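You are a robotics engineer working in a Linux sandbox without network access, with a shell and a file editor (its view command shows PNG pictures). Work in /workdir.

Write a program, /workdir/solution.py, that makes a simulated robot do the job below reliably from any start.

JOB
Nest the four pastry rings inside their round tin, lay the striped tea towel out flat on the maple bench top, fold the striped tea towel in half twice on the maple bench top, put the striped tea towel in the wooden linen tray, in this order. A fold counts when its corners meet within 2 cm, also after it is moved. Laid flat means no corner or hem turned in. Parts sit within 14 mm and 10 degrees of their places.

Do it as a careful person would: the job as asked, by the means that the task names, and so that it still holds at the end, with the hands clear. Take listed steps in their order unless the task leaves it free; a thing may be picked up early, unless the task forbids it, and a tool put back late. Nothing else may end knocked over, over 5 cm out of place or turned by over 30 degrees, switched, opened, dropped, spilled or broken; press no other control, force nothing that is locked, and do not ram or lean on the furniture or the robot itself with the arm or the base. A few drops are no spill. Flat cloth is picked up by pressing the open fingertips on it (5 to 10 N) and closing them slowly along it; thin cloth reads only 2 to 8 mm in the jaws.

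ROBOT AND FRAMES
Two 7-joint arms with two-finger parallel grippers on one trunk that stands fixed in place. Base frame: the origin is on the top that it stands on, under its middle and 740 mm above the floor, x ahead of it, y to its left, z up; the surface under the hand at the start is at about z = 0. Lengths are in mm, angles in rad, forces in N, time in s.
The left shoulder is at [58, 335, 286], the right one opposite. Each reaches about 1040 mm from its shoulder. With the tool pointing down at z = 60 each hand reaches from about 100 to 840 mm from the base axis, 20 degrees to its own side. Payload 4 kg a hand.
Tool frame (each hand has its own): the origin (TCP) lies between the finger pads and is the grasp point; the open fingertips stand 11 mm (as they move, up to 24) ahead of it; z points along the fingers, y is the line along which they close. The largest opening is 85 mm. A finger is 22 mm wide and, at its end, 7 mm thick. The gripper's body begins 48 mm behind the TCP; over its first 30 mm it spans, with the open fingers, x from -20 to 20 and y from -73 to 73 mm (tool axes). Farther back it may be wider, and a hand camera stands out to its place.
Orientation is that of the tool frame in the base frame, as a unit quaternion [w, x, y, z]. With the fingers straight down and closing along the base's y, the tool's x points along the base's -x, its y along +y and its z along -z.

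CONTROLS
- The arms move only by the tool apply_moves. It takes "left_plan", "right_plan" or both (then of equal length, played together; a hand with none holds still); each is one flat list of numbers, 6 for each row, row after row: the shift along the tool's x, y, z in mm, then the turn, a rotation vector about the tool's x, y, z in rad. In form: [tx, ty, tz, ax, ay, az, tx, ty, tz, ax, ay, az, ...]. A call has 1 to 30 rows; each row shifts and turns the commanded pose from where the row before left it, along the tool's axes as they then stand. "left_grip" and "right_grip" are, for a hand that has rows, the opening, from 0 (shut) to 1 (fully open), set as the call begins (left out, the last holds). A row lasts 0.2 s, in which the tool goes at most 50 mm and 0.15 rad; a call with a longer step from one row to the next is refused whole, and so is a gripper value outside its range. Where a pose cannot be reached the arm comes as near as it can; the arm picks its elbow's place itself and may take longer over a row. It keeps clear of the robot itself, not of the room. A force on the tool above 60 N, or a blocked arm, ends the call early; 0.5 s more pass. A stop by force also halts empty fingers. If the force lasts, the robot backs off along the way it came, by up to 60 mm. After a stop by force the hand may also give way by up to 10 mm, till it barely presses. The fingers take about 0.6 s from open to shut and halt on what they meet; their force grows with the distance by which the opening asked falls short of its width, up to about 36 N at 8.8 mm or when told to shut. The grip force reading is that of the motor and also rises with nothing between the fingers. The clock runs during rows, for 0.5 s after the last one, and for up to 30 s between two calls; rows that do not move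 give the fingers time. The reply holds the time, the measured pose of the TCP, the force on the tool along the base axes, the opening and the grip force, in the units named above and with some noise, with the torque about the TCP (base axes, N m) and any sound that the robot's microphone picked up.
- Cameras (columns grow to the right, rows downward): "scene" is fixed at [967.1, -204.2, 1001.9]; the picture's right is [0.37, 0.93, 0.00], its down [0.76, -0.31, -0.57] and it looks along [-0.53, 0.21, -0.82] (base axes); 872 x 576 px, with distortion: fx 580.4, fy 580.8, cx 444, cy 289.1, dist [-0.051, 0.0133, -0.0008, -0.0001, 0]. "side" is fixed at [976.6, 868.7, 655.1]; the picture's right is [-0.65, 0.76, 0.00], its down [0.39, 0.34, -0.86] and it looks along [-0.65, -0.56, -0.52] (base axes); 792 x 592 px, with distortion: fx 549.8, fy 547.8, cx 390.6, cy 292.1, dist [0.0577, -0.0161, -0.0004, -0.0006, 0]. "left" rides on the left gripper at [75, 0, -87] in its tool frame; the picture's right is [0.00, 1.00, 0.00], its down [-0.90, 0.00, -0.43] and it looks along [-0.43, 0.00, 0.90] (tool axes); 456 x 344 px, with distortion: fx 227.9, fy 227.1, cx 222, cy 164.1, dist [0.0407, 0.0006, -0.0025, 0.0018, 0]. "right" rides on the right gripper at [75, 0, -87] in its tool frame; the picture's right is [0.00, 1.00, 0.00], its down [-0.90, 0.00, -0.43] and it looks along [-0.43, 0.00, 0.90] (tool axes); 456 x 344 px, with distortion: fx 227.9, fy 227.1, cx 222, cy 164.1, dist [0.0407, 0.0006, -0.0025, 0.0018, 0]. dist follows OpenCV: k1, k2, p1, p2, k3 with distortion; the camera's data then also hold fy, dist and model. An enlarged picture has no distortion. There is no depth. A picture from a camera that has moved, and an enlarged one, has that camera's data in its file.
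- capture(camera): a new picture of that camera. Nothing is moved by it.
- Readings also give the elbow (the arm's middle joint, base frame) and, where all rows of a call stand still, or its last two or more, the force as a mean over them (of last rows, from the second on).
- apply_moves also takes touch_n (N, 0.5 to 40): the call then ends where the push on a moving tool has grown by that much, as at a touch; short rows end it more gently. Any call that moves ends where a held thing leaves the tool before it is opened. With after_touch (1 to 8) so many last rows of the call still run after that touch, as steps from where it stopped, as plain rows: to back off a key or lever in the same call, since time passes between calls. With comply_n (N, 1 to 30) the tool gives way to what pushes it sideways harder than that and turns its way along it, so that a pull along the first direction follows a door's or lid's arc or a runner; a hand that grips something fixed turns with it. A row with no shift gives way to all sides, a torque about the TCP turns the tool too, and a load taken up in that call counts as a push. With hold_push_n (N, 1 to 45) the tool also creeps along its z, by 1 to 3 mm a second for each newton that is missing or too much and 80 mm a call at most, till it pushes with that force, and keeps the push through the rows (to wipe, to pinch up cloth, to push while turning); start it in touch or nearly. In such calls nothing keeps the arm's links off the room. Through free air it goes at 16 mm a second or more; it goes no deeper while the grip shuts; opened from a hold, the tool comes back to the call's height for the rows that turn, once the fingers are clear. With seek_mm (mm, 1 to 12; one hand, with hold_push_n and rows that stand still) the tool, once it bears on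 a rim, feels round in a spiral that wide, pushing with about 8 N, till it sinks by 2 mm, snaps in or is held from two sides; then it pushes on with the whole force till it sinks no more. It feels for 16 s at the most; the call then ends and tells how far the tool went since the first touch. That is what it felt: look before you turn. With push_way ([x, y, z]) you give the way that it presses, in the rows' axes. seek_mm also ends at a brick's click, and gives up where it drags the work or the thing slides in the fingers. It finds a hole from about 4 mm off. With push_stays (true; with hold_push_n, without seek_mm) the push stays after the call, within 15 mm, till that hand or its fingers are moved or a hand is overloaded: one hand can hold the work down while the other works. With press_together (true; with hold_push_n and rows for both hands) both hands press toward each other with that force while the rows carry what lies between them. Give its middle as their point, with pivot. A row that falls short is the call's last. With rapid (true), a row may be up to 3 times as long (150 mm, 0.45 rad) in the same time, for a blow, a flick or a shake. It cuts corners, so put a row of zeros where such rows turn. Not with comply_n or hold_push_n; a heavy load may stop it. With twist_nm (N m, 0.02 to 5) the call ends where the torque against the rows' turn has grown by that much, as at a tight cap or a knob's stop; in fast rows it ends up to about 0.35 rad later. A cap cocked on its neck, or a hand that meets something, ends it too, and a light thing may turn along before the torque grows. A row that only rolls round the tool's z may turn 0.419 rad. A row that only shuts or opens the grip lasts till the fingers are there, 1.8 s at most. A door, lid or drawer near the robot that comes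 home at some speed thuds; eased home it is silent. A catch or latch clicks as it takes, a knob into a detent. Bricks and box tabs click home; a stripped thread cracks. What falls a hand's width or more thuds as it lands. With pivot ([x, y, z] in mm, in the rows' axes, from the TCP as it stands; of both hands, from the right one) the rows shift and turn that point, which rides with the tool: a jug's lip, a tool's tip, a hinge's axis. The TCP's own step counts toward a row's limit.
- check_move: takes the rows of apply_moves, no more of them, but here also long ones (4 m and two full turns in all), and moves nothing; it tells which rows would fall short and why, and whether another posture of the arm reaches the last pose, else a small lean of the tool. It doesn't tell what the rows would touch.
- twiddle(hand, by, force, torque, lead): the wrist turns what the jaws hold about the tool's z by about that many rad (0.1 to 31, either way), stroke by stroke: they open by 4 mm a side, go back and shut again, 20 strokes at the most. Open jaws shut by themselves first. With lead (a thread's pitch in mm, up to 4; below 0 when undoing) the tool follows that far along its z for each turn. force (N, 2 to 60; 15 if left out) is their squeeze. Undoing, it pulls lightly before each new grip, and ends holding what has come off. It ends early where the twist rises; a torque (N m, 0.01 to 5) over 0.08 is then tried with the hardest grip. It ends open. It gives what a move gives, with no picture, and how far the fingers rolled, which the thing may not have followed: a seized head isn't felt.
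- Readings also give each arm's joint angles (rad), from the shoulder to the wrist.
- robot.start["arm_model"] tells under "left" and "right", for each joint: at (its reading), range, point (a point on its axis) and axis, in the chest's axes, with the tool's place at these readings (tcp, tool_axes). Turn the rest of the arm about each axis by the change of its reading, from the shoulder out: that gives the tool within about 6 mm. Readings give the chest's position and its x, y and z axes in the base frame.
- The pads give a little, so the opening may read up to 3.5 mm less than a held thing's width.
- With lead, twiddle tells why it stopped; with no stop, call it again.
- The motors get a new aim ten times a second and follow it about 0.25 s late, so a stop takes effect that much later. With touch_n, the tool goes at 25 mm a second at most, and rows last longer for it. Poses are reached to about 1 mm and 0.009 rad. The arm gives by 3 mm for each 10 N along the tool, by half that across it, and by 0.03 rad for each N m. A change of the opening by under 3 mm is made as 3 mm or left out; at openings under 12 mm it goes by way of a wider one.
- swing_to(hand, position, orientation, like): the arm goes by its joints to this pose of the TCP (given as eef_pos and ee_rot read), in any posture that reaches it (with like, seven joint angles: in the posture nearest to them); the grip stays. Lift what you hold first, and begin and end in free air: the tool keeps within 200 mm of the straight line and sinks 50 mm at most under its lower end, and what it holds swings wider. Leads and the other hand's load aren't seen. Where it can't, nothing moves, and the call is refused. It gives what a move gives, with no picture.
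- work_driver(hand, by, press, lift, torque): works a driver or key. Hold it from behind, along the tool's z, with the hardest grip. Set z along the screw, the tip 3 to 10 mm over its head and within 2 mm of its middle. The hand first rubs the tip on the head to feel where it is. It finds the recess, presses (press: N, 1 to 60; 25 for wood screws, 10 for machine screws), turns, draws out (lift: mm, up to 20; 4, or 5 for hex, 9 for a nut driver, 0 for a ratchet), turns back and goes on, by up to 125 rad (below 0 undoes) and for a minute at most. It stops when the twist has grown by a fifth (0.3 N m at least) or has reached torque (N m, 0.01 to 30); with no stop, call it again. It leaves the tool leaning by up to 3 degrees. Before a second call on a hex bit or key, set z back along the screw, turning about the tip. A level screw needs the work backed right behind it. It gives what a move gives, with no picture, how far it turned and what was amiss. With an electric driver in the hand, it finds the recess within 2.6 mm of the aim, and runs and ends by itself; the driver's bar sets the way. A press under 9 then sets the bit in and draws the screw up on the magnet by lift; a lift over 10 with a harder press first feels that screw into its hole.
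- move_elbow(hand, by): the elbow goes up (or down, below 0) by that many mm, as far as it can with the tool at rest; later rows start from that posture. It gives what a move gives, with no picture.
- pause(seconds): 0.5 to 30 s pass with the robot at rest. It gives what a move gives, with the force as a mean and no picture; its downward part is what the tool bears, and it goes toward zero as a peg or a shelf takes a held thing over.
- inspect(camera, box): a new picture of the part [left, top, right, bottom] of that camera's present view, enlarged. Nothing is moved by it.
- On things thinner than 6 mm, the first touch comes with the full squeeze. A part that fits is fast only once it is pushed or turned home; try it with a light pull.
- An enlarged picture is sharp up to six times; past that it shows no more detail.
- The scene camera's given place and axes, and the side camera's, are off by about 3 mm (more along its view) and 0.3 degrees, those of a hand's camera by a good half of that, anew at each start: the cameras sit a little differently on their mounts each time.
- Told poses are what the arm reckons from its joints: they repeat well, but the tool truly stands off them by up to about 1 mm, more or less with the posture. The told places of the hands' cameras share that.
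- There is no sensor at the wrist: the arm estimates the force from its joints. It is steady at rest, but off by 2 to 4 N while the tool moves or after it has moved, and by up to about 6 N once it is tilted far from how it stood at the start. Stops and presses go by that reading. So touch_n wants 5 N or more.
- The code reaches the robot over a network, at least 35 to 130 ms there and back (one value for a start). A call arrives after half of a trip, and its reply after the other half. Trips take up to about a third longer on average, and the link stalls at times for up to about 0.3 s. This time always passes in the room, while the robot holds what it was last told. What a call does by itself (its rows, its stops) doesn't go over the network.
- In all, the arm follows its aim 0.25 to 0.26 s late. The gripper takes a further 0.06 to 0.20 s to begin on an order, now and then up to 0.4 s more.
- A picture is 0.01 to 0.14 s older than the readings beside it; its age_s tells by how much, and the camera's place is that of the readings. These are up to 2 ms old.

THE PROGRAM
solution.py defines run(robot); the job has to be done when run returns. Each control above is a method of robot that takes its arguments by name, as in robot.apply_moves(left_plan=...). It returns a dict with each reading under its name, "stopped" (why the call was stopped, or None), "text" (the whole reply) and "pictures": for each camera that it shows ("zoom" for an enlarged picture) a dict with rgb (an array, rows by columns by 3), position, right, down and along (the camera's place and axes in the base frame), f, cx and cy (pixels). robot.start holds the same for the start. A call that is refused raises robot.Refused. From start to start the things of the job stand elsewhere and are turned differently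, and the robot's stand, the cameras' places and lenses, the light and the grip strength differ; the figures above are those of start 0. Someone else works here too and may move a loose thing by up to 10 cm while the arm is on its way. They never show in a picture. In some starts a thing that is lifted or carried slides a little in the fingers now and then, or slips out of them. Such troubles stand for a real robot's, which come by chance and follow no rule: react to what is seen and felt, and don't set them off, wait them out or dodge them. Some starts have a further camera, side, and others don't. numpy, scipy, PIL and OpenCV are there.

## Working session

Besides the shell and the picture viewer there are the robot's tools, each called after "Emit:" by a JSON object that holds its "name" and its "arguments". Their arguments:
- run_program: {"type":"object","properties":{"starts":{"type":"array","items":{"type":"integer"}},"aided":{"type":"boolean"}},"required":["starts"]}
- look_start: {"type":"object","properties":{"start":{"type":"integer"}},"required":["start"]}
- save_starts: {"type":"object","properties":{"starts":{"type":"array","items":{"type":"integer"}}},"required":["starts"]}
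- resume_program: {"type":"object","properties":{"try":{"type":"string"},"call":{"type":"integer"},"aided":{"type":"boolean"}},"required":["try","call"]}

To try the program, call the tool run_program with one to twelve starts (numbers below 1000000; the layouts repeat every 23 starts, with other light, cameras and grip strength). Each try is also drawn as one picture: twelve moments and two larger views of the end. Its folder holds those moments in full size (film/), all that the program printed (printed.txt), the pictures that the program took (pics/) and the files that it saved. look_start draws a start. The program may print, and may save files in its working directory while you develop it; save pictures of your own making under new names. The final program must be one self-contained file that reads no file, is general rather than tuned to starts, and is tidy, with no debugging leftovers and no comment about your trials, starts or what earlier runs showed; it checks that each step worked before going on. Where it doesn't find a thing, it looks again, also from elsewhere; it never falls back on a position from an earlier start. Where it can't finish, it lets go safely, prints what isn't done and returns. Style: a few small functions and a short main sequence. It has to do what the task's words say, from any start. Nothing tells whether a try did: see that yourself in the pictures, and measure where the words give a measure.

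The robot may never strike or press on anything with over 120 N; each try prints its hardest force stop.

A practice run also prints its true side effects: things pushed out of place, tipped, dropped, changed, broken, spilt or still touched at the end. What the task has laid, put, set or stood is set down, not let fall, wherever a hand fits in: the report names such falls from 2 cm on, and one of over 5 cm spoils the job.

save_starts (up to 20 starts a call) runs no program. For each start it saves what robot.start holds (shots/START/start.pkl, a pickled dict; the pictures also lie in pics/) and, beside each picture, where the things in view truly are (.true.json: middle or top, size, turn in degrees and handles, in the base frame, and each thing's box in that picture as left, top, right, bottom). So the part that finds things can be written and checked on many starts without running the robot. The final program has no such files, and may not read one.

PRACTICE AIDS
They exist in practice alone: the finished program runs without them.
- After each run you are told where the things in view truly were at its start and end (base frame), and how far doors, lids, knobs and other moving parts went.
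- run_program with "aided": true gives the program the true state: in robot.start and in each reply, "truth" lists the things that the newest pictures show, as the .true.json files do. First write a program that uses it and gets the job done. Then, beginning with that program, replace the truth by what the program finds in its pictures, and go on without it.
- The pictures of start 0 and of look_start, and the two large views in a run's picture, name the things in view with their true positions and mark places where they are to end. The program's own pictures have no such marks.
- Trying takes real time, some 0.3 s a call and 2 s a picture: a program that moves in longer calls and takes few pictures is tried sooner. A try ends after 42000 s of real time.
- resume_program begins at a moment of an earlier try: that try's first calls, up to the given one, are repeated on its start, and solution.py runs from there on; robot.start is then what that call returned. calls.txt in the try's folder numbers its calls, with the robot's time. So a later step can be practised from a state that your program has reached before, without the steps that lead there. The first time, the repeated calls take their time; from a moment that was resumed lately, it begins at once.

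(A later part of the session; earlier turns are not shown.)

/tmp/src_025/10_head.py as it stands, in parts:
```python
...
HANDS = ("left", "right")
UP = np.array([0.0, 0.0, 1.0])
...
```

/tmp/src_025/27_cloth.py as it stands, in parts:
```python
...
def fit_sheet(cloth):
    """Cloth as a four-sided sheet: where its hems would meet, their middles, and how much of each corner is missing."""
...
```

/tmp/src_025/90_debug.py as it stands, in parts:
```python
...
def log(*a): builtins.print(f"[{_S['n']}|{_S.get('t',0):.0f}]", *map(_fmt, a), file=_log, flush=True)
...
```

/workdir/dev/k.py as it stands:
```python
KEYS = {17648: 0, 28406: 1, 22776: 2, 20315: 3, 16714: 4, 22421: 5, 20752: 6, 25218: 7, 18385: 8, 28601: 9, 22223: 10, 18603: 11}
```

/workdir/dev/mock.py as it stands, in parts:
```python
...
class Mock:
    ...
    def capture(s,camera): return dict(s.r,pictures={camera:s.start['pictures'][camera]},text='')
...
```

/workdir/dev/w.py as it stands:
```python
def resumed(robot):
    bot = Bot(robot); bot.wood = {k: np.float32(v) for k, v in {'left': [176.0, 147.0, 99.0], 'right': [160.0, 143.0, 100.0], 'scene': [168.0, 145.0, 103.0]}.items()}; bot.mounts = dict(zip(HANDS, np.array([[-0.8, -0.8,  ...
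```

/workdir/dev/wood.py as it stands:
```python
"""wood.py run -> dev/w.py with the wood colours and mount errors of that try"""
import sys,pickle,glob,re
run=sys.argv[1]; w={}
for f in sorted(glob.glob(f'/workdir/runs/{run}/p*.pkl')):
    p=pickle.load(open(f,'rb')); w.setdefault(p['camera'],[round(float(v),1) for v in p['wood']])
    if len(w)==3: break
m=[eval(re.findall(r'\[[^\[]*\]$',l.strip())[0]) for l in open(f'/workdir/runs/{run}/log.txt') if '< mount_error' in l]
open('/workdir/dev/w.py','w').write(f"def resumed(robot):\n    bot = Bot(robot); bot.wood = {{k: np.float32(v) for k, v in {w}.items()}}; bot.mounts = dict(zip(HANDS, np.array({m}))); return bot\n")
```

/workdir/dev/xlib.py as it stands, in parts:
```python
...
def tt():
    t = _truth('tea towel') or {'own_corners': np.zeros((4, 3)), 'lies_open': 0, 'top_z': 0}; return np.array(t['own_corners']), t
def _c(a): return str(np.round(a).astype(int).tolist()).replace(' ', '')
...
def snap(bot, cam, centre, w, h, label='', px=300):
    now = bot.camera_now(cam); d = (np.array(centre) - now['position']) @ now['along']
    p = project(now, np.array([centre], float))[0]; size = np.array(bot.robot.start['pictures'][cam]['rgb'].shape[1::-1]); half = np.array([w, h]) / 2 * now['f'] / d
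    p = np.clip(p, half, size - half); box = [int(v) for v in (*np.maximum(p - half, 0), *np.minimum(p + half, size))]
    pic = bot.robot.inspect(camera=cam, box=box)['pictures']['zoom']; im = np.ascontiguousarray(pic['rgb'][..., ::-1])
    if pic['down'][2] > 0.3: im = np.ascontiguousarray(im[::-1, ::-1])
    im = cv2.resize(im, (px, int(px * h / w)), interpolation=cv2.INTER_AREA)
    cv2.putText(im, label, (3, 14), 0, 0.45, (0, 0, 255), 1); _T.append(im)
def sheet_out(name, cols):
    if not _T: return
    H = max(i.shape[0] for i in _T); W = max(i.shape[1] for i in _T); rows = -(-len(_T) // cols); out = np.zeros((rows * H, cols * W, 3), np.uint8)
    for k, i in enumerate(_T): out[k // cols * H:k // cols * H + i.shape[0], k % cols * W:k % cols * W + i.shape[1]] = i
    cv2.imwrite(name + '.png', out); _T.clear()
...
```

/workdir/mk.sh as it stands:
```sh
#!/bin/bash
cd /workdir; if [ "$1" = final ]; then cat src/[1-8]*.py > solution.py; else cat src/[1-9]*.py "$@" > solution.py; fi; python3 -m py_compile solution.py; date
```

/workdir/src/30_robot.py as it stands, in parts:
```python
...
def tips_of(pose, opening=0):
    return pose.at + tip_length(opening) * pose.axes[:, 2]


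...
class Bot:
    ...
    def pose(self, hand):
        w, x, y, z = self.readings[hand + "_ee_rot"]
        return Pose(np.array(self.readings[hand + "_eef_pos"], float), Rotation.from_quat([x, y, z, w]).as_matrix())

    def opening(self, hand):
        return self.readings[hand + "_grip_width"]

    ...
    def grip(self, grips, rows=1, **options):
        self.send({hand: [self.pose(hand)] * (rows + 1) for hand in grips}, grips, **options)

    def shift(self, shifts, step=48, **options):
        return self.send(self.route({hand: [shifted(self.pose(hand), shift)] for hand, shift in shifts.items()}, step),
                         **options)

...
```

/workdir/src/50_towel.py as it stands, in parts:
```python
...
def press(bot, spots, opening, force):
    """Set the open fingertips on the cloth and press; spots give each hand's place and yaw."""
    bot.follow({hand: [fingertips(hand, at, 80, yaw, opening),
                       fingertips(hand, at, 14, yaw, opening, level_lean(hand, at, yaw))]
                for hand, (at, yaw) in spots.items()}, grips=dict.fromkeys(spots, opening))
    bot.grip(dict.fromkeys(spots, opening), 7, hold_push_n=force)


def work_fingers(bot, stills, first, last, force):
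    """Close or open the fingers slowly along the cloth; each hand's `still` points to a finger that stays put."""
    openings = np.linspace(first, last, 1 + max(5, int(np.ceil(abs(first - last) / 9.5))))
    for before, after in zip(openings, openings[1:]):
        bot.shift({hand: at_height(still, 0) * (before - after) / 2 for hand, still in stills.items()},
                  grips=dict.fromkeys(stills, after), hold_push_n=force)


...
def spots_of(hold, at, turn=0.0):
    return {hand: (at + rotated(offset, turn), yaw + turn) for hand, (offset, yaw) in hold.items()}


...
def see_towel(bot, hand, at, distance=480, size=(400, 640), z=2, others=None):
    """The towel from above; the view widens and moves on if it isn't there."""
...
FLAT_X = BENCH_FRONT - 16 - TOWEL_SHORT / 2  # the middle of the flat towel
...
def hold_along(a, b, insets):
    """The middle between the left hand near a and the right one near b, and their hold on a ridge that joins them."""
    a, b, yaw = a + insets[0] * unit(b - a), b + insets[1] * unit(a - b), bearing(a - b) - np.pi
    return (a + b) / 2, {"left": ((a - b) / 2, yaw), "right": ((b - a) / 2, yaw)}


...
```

```bash
cd /workdir; cat > dev/r3.py <<'EOF'
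def corners_now(bot):
    bot.robot.capture(camera='scene'); return tt()[0]
def trial(bot, sheet, dx, opening, force, step=9.5, last=9, lift=5, hands=HANDS, inset=26):
    ends = sheet.hems[[0, 2]] + [dx, 0]; at, hold = hold_along(*ends, (24, inset)); spots = {h: s for h, s in spots_of(hold, at).items() if h in hands}
    c0 = corners_now(bot); out = []
    def note(tag):
        d = corners_now(bot) - c0; out.append(f"{tag}:" + ','.join(f'{v:.0f}' for v in d[:, 0]))
    press(bot, spots, opening, force); note('press')
    ops = np.linspace(opening, last, 1 + max(5, int(np.ceil((opening - last) / step))))
    for i, w in enumerate(ops[1:]):
        bot.grip(dict.fromkeys(hands, w), 1, hold_push_n=force)
        if i % max(1, len(ops) // 4) == 0 or w == last: note(f'{bot.opening("right"):.0f}')
        if i == len(ops) // 2 - 1: snap(bot, 'right', tips_of(bot.pose('right')), 100, 70, f'{opening},{force} w{w:.0f}', 240)
    snap(bot, 'right', tips_of(bot.pose('right')), 100, 70, 'last', 240)
    if lift: bot.shift(dict.fromkeys(hands, lift * UP)); note('up')
    bot.grip(dict.fromkeys(hands, 0)); note('shut')
    bot.shift(dict.fromkeys(hands, 20 * UP)); note('20')
    snap(bot, 'right', tips_of(bot.pose('right')), 100, 70, f'w{bot.opening("right")}', 240)
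    log('TRIAL', opening, force, step, lift, *[bot.opening(h) for h in hands], ' '.join(out))
    bot.shift(dict.fromkeys(hands, -19 * UP)); bot.grip(dict.fromkeys(hands, 0), 4, hold_push_n=10)
    work_fingers(bot, dict.fromkeys(hands, (0, 0)), 6, min(opening + 25, 84), 12); bot.shift(dict.fromkeys(hands, 60 * UP))
    log('TRIAL back', _c(corners_now(bot) - c0))
def _run(robot):
    bot = resumed(robot)
    try:
        for a in ((0, 44, 18), (45, 70, 14), (-45, 44, 30), (0, 56, 25, 4)):
            sheet = fit_sheet(see_towel(bot, "left", (FLAT_X, 105), 480, (400, 340), 5)); trial(bot, sheet, *a)
    finally: sheet_out('exp', 6)
EOF
python3 dev/wood.py 029_start16; ./mk.sh dev/xlib.py dev/k.py dev/hooks.py dev/w.py dev/r3.py
```

```text
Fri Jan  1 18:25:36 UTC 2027
```

Emit:
{"name": "resume_program", "arguments": {"try": "029_start16", "call": 223, "aided": true}}

```text
start 16: the program ran to its end; ended at 550 s after 162 calls; force stops 0; side effects: linen tray was pushed out of place; picture: runs/030_start16/film.png
truly, at the start (base frame, mm): shallow round tin middle [441.0, 631.0, 17.0], turned -177.0 degrees; red pastry ring middle [464.0, 482.0, 24.0], turned 76.0 degrees; yellow pastry ring middle [342.0, 415.0, 20.0], turned 106.0 degrees; green pastry ring middle [294.0, 567.0, 24.0], turned -79.0 degrees; blue pastry ring middle [395.0, 489.0, 24.0], turned -79.0 degrees; striped tea towel middle [323.0, 188.0, 23.0], its own corners [[332.0, 223.0, 1.0], [259.0, 82.0, 2.0], [349.0, 130.0, 31.0], [436.0, 328.0, 2.0]], 20% lying open; maple bench top top [182.0, 180.0, 0.0], turned 90.0 degrees; wooden linen tray top [360.0, -210.0, 6.0], turned 102.0 degrees; long drying board middle [391.0, 537.0, 5.0], turned 101.0 degrees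; wooden linen tray middle [360.0, -210.0, 15.0], turned 102.0 degrees
truly, at the end (base frame, mm): shallow round tin middle [441.0, 631.0, 17.0], turned -177.0 degrees; red pastry ring middle [440.0, 632.0, 27.0], turned 109.0 degrees; yellow pastry ring middle [440.0, 632.0, 27.0], turned 128.0 degrees; green pastry ring middle [440.0, 633.0, 27.0], turned -86.0 degrees; blue pastry ring middle [441.0, 632.0, 27.0], turned -66.0 degrees; striped tea towel middle [403.0, 109.0, 4.0], its own corners [[555.0, 5.0, 1.0], [540.0, -1.0, 5.0], [273.0, -15.0, 4.0], [274.0, -13.0, 1.0]], 44% lying open; maple bench top top [182.0, 180.0, 0.0], turned 90.0 degrees; wooden linen tray top [362.0, -276.0, 6.0], turned 102.0 degrees; wooden linen tray middle [362.0, -276.0, 15.0], turned 102.0 degrees; long drying board middle [391.0, 537.0, 5.0], turned 101.0 degrees; cream bakery box right back ear middle [315.0, 216.0, -308.0], turned to 0.0 degrees (shut 90.0, open 0.0); cream bakery box right front ear middle [315.0, 18.0, -308.0], turned to -0.0 degrees (shut 90.0, open 0.0); cream bakery box right side middle [315.0, 118.0, -308.0], turned to 0.0 degrees (shut 90.0, open 0.0); cream bakery box right lid wing middle [305.0, 312.0, -308.0], turned to 0.0 degrees (shut 90.0, open 0.0); cream bakery box back wall middle [212.0, 217.0, -308.0], turned to -0.0 degrees (shut 90.0, open 0.0); cream bakery box middle [212.0, 118.0, -308.0], turned 0.0 degrees
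truly, parts that move: small pan clasp turns from 0 (shut) to 90 (open) degrees: 90 at the start, 90 to 90 on the way, 90 at the end; cream bakery box right lid wing turns from 90 (shut) to 0 (open) degrees: 0 at the start, 0 to 0 on the way, 0 at the end; cream bakery box lid flap turns from 90 (shut) to 0 (open) degrees: 0 at the start, 0 to 0 on the way, 0 at the end; cream bakery box lid turns from 90 (shut) to 0 (open) degrees: 0 at the start, 0 to 0 on the way, 0 at the end; cream bakery box right back ear turns from 90 (shut) to 0 (open) degrees: 0 at the start, 0 to 0 on the way, 0 at the end; cream bakery box right front ear turns from 90 (shut) to 0 (open) degrees: -0 at the start, -0 to -0 on the way, -0 at the end; cream bakery box inner wall turns from 90 (shut) to 0 (open) degrees: 0 at the start, 0 to 0 on the way, 0 at the end; cream bakery box wall top turns from 90 (shut) to 0 (open) degrees: -0 at the start, -0 to -0 on the way, -0 at the end
```

```bash
cd /workdir; grep -E "TRIAL|Trouble|Error" runs/030_start16/log.txt | cut -c1-260
```

```text
[26|318] TRIAL 44 18 9.50 5 4.40 2.40 press:0,0,0,1 37:-4,-4,10,10 31:-3,-3,12,12 23:-8,-8,14,14 15:-12,-13,18,18 9:-14,-17,20,20 up:-14,-17,20,20 shut:-13,-16,20,20 20:-12,-15,20,20
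[37|335] TRIAL back [[8,12,0],[3,13,0],[14,-2,-1],[14,-2,0]]
[64|358] TRIAL 70 14 9.50 5 3.20 4.40 press:1,1,0,0 64:-1,0,0,0 46:-10,-10,9,9 28:-20,-21,17,18 13:-36,-34,21,21 up:-38,-36,21,22 shut:-39,-36,21,22 20:-32,-32,26,26
[77|373] TRIAL back [[-6,-1,0],[-8,0,-1],[8,6,-1],[9,6,0]]
[103|394] TRIAL 44 30 9.50 5 10.40 3.20 press:0,0,1,1 38:0,0,5,5 32:1,0,8,8 25:1,0,11,12 18:2,0,13,14 11:1,0,17,18 up:1,-1,18,16 shut:1,-1,19,17 20:0,-1,18,16
[114|414] TRIAL back [[4,6,0],[3,3,1],[12,-12,0],[11,-12,0]]
[147|501] TRIAL 56 25 4 5 82.40 82.80 press:4,2,11,10 88:-14,-16,22,21 88:-14,-17,19,18 88:-14,-17,19,18 88:-14,-17,19,18 88:-14,-17,19,18 up:-14,-17,19,18 shut:-14,-17,19,18 20:-11,-13,14,13
[159|550] TRIAL back [[-12,-10,0],[-14,-9,0],[14,1,1],[13,-1,0]]
```

View /workdir/runs/030_start16/exp.png

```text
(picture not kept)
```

```bash
cd /workdir; for s in 0 1 3 4; do grep -E "SEEN" runs/029_start$s/log.txt | head -4 | tail -3 | sed -E 's/SEEN.* T /T /; s/ S .*//' | tr '\n' ' '; echo; done; ls runs/029_start0/*.pkl | tail -n +22 | head -14 | xargs -n1 basename | tr '\n' ' '
```

```text
[164|204] T [[511,249,68],[493,83,11],[338,142,6],[399,340,274]] [181|234] T [[489,54,16],[533,-131,40],[330,-7,9],[529,335,35]] [187|241] T [[486,32,6],[533,-132,39],[328,-21,9],[601,320,-6]] 
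[148|192] T [[467,280,51],[469,103,4],[336,179,20],[401,380,275]] [163|218] T [[395,166,10],[527,-98,38],[294,58,1],[530,387,36]] [169|225] T [[391,156,10],[527,-99,38],[292,50,1],[564,378,1]] 
[149|192] T [[426,275,57],[411,29,3],[437,130,8],[400,259,274]] [169|226] T [[427,-36,9],[420,-203,285],[434,-225,159],[383,72,1]] [189|259] T [[515,217,170],[331,-23,16],[401,84,1],[441,196,301]] 
[149|184] T [[410,404,48],[418,89,2],[405,168,2],[399,374,272]] [164|210] T [[425,191,1],[528,-82,38],[294,17,1],[525,359,34]] [170|217] T [[411,186,1],[514,-68,10],[297,22,1],[525,360,34]] 
p077.pkl p079.pkl p081.pkl p083.pkl p085.pkl p091.pkl p092.pkl p103.pkl p105.pkl p107.pkl p109.pkl p111.pkl p117.pkl p118.pkl 
```

```bash
cd /workdir; ls; ls src dev; wc -l src/*; cat mk.sh
```

```text
__pycache__
dev
mk.sh
pics
runs
shots
solution.py
src
start0
v
dev:
cam.py
crop.py
cz.py
e1.py
e2.py
e3.py
e4.py
f1.py
f2.py
hooks.py
k.py
keys.py
lay.py
lib.py
mock.py
mont.py
off.py
p1.py
p2.py
p3.py
p4.py
p5.py
pc.py
ph.py
q1.py
q2.py
q3.py
q4.py
q5.py
r1.py
r2.py
r3.py
s1.py
s2.py
s3.py
s4.py
s5.py
s6.py
s7.py
s8.py
s9.py
sum.py
sum2.py
sum3.py
sum4.py
t1.py
tm.py
v1.py
w.py
wood.py
x_collect.py
xlib.py

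src:
10_head.py
20_vision.py
25_finders.py
27_cloth.py
30_robot.py
40_rings.py
45_tray.py
50_towel.py
80_main.py
90_debug.py
  113 src/10_head.py
  100 src/20_vision.py
  209 src/25_finders.py
   78 src/27_cloth.py
  290 src/30_robot.py
  288 src/40_rings.py
  102 src/45_tray.py
  375 src/50_towel.py
   20 src/80_main.py
   63 src/90_debug.py
 1638 total
#!/bin/bash
cd /workdir; if [ "$1" = final ]; then cat src/[1-8]*.py > solution.py; else cat src/[1-9]*.py "$@" > solution.py; fi; python3 -m py_compile solution.py; date
```

```bash
cd /workdir; cat src/50_towel.py
```

```text
# ---------------------------------------------------------------- handling cloth

Pinch = namedtuple("Pinch", "opening force thinnest thickest")  # with the openings that tell of a good hold

CORNER_PINCHES = (Pinch(56, 8, 1.75, 7), Pinch(62, 10, 1.4, 7))
SHEET_PINCH, DOUBLED_PINCH, CREASE_PINCH = Pinch(42, 8, 1.4, 7), Pinch(70, 14, 2.2, 10), Pinch(80, 14, 4, 14)
CORNER_INSET = 42


def level_lean(hand, at, yaw):
    """The lean that the arm needs at a place on the bench, taken so that both fingertips stay level."""
    out = at - SHOULDERS[hand][:2]
    share = heading(yaw) @ unit(out)
    return heading(yaw) * least_lean(norm(out), 0) / np.copysign(max(abs(share), 0.5), share)


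def press(bot, spots, opening, force):
    """Set the open fingertips on the cloth and press; spots give each hand's place and yaw."""
    bot.follow({hand: [fingertips(hand, at, 80, yaw, opening),
                       fingertips(hand, at, 14, yaw, opening, level_lean(hand, at, yaw))]
                for hand, (at, yaw) in spots.items()}, grips=dict.fromkeys(spots, opening))
    bot.grip(dict.fromkeys(spots, opening), 7, hold_push_n=force)


def work_fingers(bot, stills, first, last, force):
    """Close or open the fingers slowly along the cloth; each hand's `still` points to a finger that stays put."""
    openings = np.linspace(first, last, 1 + max(5, int(np.ceil(abs(first - last) / 9.5))))
    for before, after in zip(openings, openings[1:]):
        bot.shift({hand: at_height(still, 0) * (before - after) / 2 for hand, still in stills.items()},
                  grips=dict.fromkeys(stills, after), hold_push_n=force)


def pinch(bot, spots, kind, still=(0, 0)):
    """Push up a ridge between the fingers and take it; gives the hands without a good hold."""
    hands = list(spots)
    press(bot, spots, kind.opening, kind.force)
    work_fingers(bot, dict.fromkeys(hands, still), kind.opening, max(kind.thickest, 9), kind.force)
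    bot.shift(dict.fromkeys(hands, 5 * UP))
    bot.grip(dict.fromkeys(hands, 0))
    for _ in range(2):
        jammed = [hand for hand in hands if bot.opening(hand) > kind.thickest]
        if jammed:
            bot.grip({hand: bot.opening(hand) + 5 for hand in jammed})
            bot.grip(dict.fromkeys(jammed, 0))
    bot.shift(dict.fromkeys(hands, 20 * UP))
    return [hand for hand in hands if not bot.holds(hand) or bot.opening(hand) < kind.thinnest]


def pinch_corners(bot, corners, inset=CORNER_INSET):
    """Take corners, each given with its direction into the cloth; the fingers close along that."""
    for deeper, kind in zip((0, 12), CORNER_PINCHES):
        empty = pinch(bot, {hand: (tip + (inset + deeper) * inward, bearing(inward) - SIDE[hand] * np.pi / 2)
                            for hand, (tip, inward) in corners.items()}, kind)
        corners = {hand: corners[hand] for hand in empty}
        if not corners:
            return
    raise Trouble("the fingers did not get hold of a corner of the towel")


def carry(bot, hold, way, step=48, rest=0, lean=None):
    """Move hands as one through places, heights and turns; the hold gives each hand's offset and yaw."""
    bot.follow({hand: [fingertips(hand, at + rotated(offset, turn), z, yaw + turn, 0, lean) for at, z, turn in way]
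                for hand, (offset, yaw) in hold.items()}, step, rest=rest)
    if not all(map(bot.holds, hold)):
        raise Trouble("the towel slipped out of the fingers")


def release(bot, hands, opening=40):
    bot.grip(dict.fromkeys(hands, opening))
    bot.shift({hand: -70 * bot.pose(hand).axes[:, 2] for hand in hands}, 25)


def abreast(span, splay=0.0):
    """The hold of hands side by side, turned so that the cloth leads off forward (splay above 0) or backward."""
    return {hand: (np.array([0, SIDE[hand] * span / 2]), -np.pi + SIDE[hand] * splay) for hand in HANDS}


def spots_of(hold, at, turn=0.0):
    return {hand: (at + rotated(offset, turn), yaw + turn) for hand, (offset, yaw) in hold.items()}


def stretch(bot, at, z, splay, least, most):
    """Draw the hands apart until the cloth between them is taut; gives their span."""
    def span():
        return norm(tips_of(bot.pose("left")) - tips_of(bot.pose("right")))

    carry(bot, abreast(min(span() - 10, least), splay), [(at, z, 0)])
    stopped = bot.shift({hand: [0, SIDE[hand] * (most - span()) / 2, 0] for hand in HANDS}, 3.5, touch_n=6)
    if stopped and "as much as was asked" not in stopped:
        raise Trouble(stopped)
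    return span() - 6


def slide_cloth(bot, span, start, goal, widen):
    """Press on cloth with both hands and slide it from one place and turn to another, smoothing it sideways."""
    press(bot, spots_of(abreast(span), *start), 40, 8)
    bot.send(bot.route({hand: [fingertips(hand, at, tips_of(bot.pose(hand), 40)[2], yaw, 40, level_lean(hand, at, yaw))]
                        for hand, (at, yaw) in spots_of(abreast(span + widen), *goal).items()}, 8), hold_push_n=8)
    bot.shift(dict.fromkeys(HANDS, 8 * UP))
    release(bot, HANDS, 50)


def see_towel(bot, hand, at, distance=480, size=(400, 640), z=2, others=None):
    """The towel from above; the view widens and moves on if it isn't there."""
    others = [other for other in HANDS if other != hand] if others is None else others
    for aside in (0, 150, -150):
        cloth = find_cloth(look_down(bot, hand, np.add(at, (0, aside)), distance, size, others), z)
        if cloth:
            return cloth
        distance, size = 520, (500, 800)
    raise Trouble("the towel is nowhere to be seen")


def set_cloth_down(bot, y):
    """Lower what the hands still hold onto the free stretch of the bench, and let go of it."""
    for _ in range(2):
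        tips = {hand: tips_of(bot.pose(hand)) for hand in HANDS if bot.holds(hand)}
        if tips:
            with suppress(Trouble):
                bot.park([hand for hand in HANDS if hand not in tips])
            middle = np.mean(list(tips.values()), 0)
            hold = {hand: (0.95 * (tips[hand] - middle)[:2], lean_and_yaw(hand, bot.pose(hand))[1]) for hand in tips}
            with suppress(Trouble):
                carry(bot, hold, [(middle[:2], max(middle[2], 240), 0), ((340, y), 240, 0), ((470, y), 25, 0)], 35)
                release(bot, hold)
    for hand in filter(bot.holds, HANDS):
        with suppress(Trouble):
            bot.feel(hand, (25 - tips_of(bot.pose(hand))[2]) * UP, 5)
        release(bot, [hand])
    with suppress(Trouble):
        bot.park(HANDS)


# ---------------------------------------------------------------- spreading the towel

FLAT_X = BENCH_FRONT - 16 - TOWEL_SHORT / 2  # the middle of the flat towel


def trail(bot, holder, y):
    """Let the towel hang from one hand and draw it across the bench; gives its tail, which is always a corner."""
    hold, side, tips = {holder: (np.zeros(2), -np.pi)}, SIDE[holder], tips_of(bot.pose(holder))
    end = np.array([400, y + 215 * side])
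    carry(bot, hold, [(tips[:2], max(tips[2], 120), 0), ((430, y + 30 * side), 330, 0)])
    for lower in (0, 130, 230):
        way = [((x, y + aside * side), z - lower, 0)
               for x, aside, z in ((420, -185, 555), (410, -30, 420), (400, 120, 310), (400, 215, 290))]
        carry(bot, hold, way[:1], rest=3)
        carry(bot, hold, way[1:], rest=1)
        cloth = find_cloth(look_down(bot, OTHER[holder], (410, y - 110 * side), 300, (260, 300)), 2)
        if cloth and norm(cloth.outline - end).max() > 200:
            tip, inward = cloth_tip(cloth, norm(cloth.outline - end))
            return tip, unit(inward + unit(end - tip))
        bot.park([OTHER[holder]])
    raise Trouble("the towel hangs in a bundle")


def take_diagonal(bot, y):
    """Pass the towel from hand to hand by its tail until the hands hold opposite corners; gives their span."""
    holder = next(filter(bot.holds, HANDS))
    try:
        for _ in range(4):
            if bot.holds(OTHER[holder]):
                release(bot, [OTHER[holder]])
            bot.park([OTHER[holder]])
            pinch_corners(bot, {OTHER[holder]: trail(bot, holder, y)}, CORNER_INSET - 4)
            span = stretch(bot, (360, y - 10), 320, 0, 380, 490)
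            if span > 395:
                return span
            holder = OTHER[holder]
        raise Trouble("the towel stays tangled")
    except Trouble:
        set_cloth_down(bot, y)
        raise


def take_long_hem(bot, span, y):
    """Lay the towel down as two flaps behind its diagonal, and move one hand on to the upper flap's corner."""
    hold = abreast(span - 14)
    carry(bot, hold, [((260, y - 10), 315, 0)], rest=4)
    carry(bot, hold, [((x, y - 10), z, 0) for x, z in ((290, 240), (430, 120), (530, 50))], 35)
    overlap = np.array([450, y - 10])
    flaps = find_cloth(bot.look("scene", at_height(rect_outline(Rect(overlap, 0, (300, 400))), 10)), 10)
    hand = "left" if flaps and np.prod(stripe_direction(flaps, overlap, 55)) < 0 else "right"
    carry(bot, {hand: hold[hand]}, [((530, y - 10 - 20 * SIDE[hand]), 25, 0)])
    release(bot, [hand])
    cloth = see_towel(bot, hand, (370, y - 10 + 60 * SIDE[hand]), 400, (340, 400), others=())
    pinch_corners(bot, {hand: cloth_tip(cloth, cloth.outline @ unit([-1, 0.35 * SIDE[hand]]))})


def lay_inward(bot, y):
    """Draw the towel in over the bench's edge, which smooths its far part, and set the held corners down."""
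    hold = abreast(stretch(bot, (420, y), 330, np.pi / 4, 350, 430), np.pi / 4)
    carry(bot, hold, [((620, y), 320, 0)], rest=2)
    carry(bot, hold, [((x, y), z, 0) for x, z in ((610, 180), (450, 60), (315, 40), (325, 9))], 35)
    bot.grip(dict.fromkeys(HANDS, 0), 4, hold_push_n=8)
    work_fingers(bot, {hand: heading(-SIDE[hand] * np.pi / 4) for hand in HANDS}, 4, 62, 8)
    bot.shift(dict.fromkeys(HANDS, 70 * UP))


def corner_of(sheet, k):
    corner = sheet.corners[k]
    return corner, unit(unit(sheet.hems[k] - corner) + unit(sheet.hems[k - 1] - corner))


def lay_outward(bot, sheet, y):
    """Lift the towel by its far corners and draw it outward until they hang free beyond the bench's edge."""
    pinch_corners(bot, {"left": corner_of(sheet, 0), "right": corner_of(sheet, 3)})
    hold = abreast(stretch(bot, (420, y), 330, -np.pi / 4, 350, 430), -np.pi / 4)
    carry(bot, hold, [((250, y), 345, 0)], rest=3)
    carry(bot, hold, [((x, y), z, 0) for x, z in ((270, 285), (420, 140), (540, 50), (BENCH_FRONT + 25, 8))], 35)
    release(bot, HANDS)


def draw_into_place(bot, sheet, y):
    near, turn = sheet.corners[1:3].mean(0), bearing(sheet.corners[1] - sheet.corners[2]) - np.pi / 2
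    slide_cloth(bot, 320, (near + 32 * heading(turn), turn), (np.array([FLAT_X - TOWEL_SHORT / 2 + 32, y]), 0), 8)


def smooth_corner(bot, sheet, k):
    """Stroke a pleat out of a corner by opening the fingers over it."""
    hand, (corner, inward), missing = HANDS[k // 2], corner_of(sheet, k), min(sheet.missing[k], 22)
    press(bot, {hand: (corner + (missing + 33) * inward, easy_yaw(hand, corner, bearing(inward) + np.pi / 2))}, 36, 7)
    work_fingers(bot, {hand: inward}, 36, 52 + missing, 7)
    bot.shift({hand: 60 * UP})


def lies_open(cloth, sheet):
    """Whether the towel lies as one sheet, with its length across the bench."""
    return (cloth_area(cloth) > 0.58 * TOWEL_LONG * TOWEL_SHORT and side_lengths(sheet)[1::2].min() > 390
            and abs(stripe_direction(cloth, sheet.hems.mean(0), 100)[1]) > 0.9)


def lies_square(sheet, size, slack):
    return sheet.missing.max() < slack and np.abs(side_lengths(sheet) - np.tile(size, 2)).max() < slack + 3


def spread_towel(bot, y):
    """Gives the towel once it lies flat in its place."""
    draws, relays, strokes = 2, 1, 1
    while bot.has_time():
        if any(map(bot.holds, HANDS)):
            take_long_hem(bot, take_diagonal(bot, y), y)
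            lay_inward(bot, y)
            draws, relays, strokes = 2, 2, 0
        cloth = see_towel(bot, "left", (FLAT_X, y))
        sheet = fit_sheet(cloth)
        is_open, is_flat = lies_open(cloth, sheet), lies_square(sheet, (TOWEL_SHORT, TOWEL_LONG), 10)
        overhangs = np.any((sheet.corners[[0, 3], 0] > BENCH_FRONT - 3) & (side_lengths(sheet)[::2] < TOWEL_SHORT - 6))
        if is_open and draws and (overhangs or is_flat and norm(sheet.hems.mean(0) - (FLAT_X, y)) > 30):
            draw_into_place(bot, sheet, y)
            draws -= 1
        elif is_open and is_flat:
            return sheet
        elif is_open and strokes and sheet.missing.max() > 8:
            smooth_corner(bot, sheet, np.argmax(sheet.missing))
            strokes -= 1
        elif is_open and relays and sheet.missing[[0, 3]].max() < 18:
            lay_outward(bot, sheet, y)
            draws, relays, strokes = 2, relays - 1, 1
        else:
            pinch_corners(bot, {"left": free_corner(cloth, y)})
    raise Trouble("the towel would not lie flat")


# ---------------------------------------------------------------- folding the towel

DOUBLED_SIZE, FOLDED_SIZE = (TOWEL_SHORT + 3, TOWEL_LONG / 2), (TOWEL_SHORT / 2 + 2, TOWEL_LONG / 2 + 3)


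def hold_along(a, b, insets):
    """The middle between the left hand near a and the right one near b, and their hold on a ridge that joins them."""
    a, b, yaw = a + insets[0] * unit(b - a), b + insets[1] * unit(a - b), bearing(a - b) - np.pi
    return (a + b) / 2, {"left": ((a - b) / 2, yaw), "right": ((b - a) / 2, yaw)}


def lay_doubled(bot, hold, length, ridge, way, turn, floor=0, run_up=35, slant=0):
    """Lower cloth that hangs from a ridge, drawing it along until the ridge is at its place, and let go.

    Fingers that slant back along the cloth bend it less, so that its layers end level with each other."""
    start, low = ridge - way * (length + run_up), floor + 9 + 18 * slant
    lean = -slant * way if slant else None
    carry(bot, hold, [(start, floor + length + 20, turn)], 35, 4, lean)
    carry(bot, hold, [(start + 10 * way, floor + length, turn), (ridge - 25 * way, max(floor + 22, low + 5), turn),
                      (ridge, low, turn)], 25, 0, lean)
    bot.grip(dict.fromkeys(hold, 24))
    bot.follow({hand: [fingertips(hand, ridge + rotated(offset, turn) + 45 * np.sin(slant) * way, z, yaw + turn, 24, lean)
                       for z, lean in ((low + 45 * np.cos(slant), -0.75 * slant * way if slant else None), (120, None))]
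                for hand, (offset, yaw) in hold.items()}, 25)


def fold(bot, ends, insets, kind, length, middle, direction, slant=0):
    """Lift the towel by the line between two hems' middles and lay it down doubled."""
    at, hold = hold_along(*ends, insets)
    if pinch(bot, spots_of(hold, at), kind):
        raise Trouble("the fingers did not get hold of the towel's middle")
    carry(bot, hold, [(at, 0.7 * length, 0)], 30)
    way, turn = heading(direction), (direction - bearing(ends[0] - ends[1])) % np.pi - np.pi / 2
    taken = (kind.opening - SHEET_PINCH.opening) / 2
    lay_doubled(bot, hold, length - taken, middle + way * (length / 2 - 10 - taken), way, turn, slant=slant)


def fold_across(bot, sheet, y):
    middle = np.array([FLAT_X, y])
    fold(bot, sheet.hems[[3, 1]], (18, 18), SHEET_PINCH, TOWEL_LONG / 2, middle, np.pi / 2)
    sheet = fit_sheet(see_towel(bot, "left", middle, 480, (400, 340), 5))
    if not lies_square(sheet, DOUBLED_SIZE, 12):
        raise Trouble("the corners of the first fold do not meet")
    return sheet


def fold_along(bot, sheet, y):
    middle = np.array([290, y + 10])
    fold(bot, sheet.hems[[0, 2]], (24, 26), DOUBLED_PINCH, TOWEL_SHORT / 2, middle, -0.17, 1.05)
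    sheet = fit_sheet(see_towel(bot, "left", middle, 350, (280, 360), 7))
    if not lies_square(sheet, FOLDED_SIZE, 14):
        raise Trouble("the corners of the second fold do not meet")
    return sheet


# ---------------------------------------------------------------- the towel into the tray

def take_crease(bot, sheet):
    """Push the folded edge up against a finger that rests on the towel, so that no layer slides, and take it."""
    at, hold = hold_along(sheet.corners[0], sheet.corners[3], (26, 26))
    inward = across(unit(sheet.corners[0] - sheet.corners[3]))
    at = at + (CREASE_PINCH.opening / 2 - 8) * inward
    if pinch(bot, spots_of(hold, at), CREASE_PINCH, inward):
        raise Trouble("the fingers did not get hold of the folded towel")
    return at + (CREASE_PINCH.opening - CREASE_PINCH.thickest) / 2 * inward, hold, inward


def move_folded(bot, sheet, middle, direction, floor, high):
    at, hold, inward = take_crease(bot, sheet)
    length, way, turn = TOWEL_SHORT / 2 - CREASE_PINCH.opening + 28, heading(direction), direction - bearing(-inward)
    ridge = middle + way * (length - 12 - TOWEL_SHORT / 4)
    over, start = at + 0.7 * length * inward, ridge - way * (length + 15)
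    carry(bot, hold, [(at + 0.45 * length * inward, 0.6 * length, 0)]
          + [(over + (start - over) * t, length + high + 20, turn * t) for t in np.linspace(0, 1, 5)], 30)
    lay_doubled(bot, hold, length, ridge, way, turn, floor, 15)


def lay_in_tray(bot, sheet, tray):
    move_folded(bot, sheet, tray.at, tray.angle - np.pi / 2, TRAY_FLOOR, TRAY_HEIGHT)
    bot.park(["left"])
    for _ in range(4):
        tray = measure_tray(bot)
        sheet = fit_sheet(see_towel(bot, "right", tray.at, 400, (340, 340), TRAY_FLOOR + 7))
        middle, turn = sheet.hems.mean(0), bearing(sheet.hems[3] - sheet.hems[1]) - np.pi / 2
        direction = tray.angle - np.pi / 2
        if not lies_square(sheet, FOLDED_SIZE[::-1], 30):
            pinch(bot, {"right": (middle, turn - np.pi / 2)}, SHEET_PINCH)
            raise Trouble("the towel did not stay folded in the tray")
        if norm(middle - tray.at) < 8 and abs(turn - direction) < 0.09:
            return
        lead = np.copysign(35, (tray.at - middle) @ heading(direction))
        slide_cloth(bot, 156, (middle + lead * heading(turn), turn), (tray.at + lead * heading(direction), direction), 0)
    raise Trouble("the towel would not lie in the middle of the tray")


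def put_towel_away(bot, bench):
    for tries_left in reversed(range(12)):
        try:
            if not bench.has_room:
                set_cloth_down(bot, bench.folding_y)
                bench.make_room()
            sheet = spread_towel(bot, bench.middle)
            sheet = fold_across(bot, sheet, bench.folding_y)
            sheet = fold_along(bot, sheet, bench.folding_y)
            return lay_in_tray(bot, sheet, bench.bring_tray())
        except Trouble as trouble:
            if not (tries_left and bot.has_time()):
                set_cloth_down(bot, bench.folding_y)
                raise
            print("Beginning again with the towel:", trouble)
```

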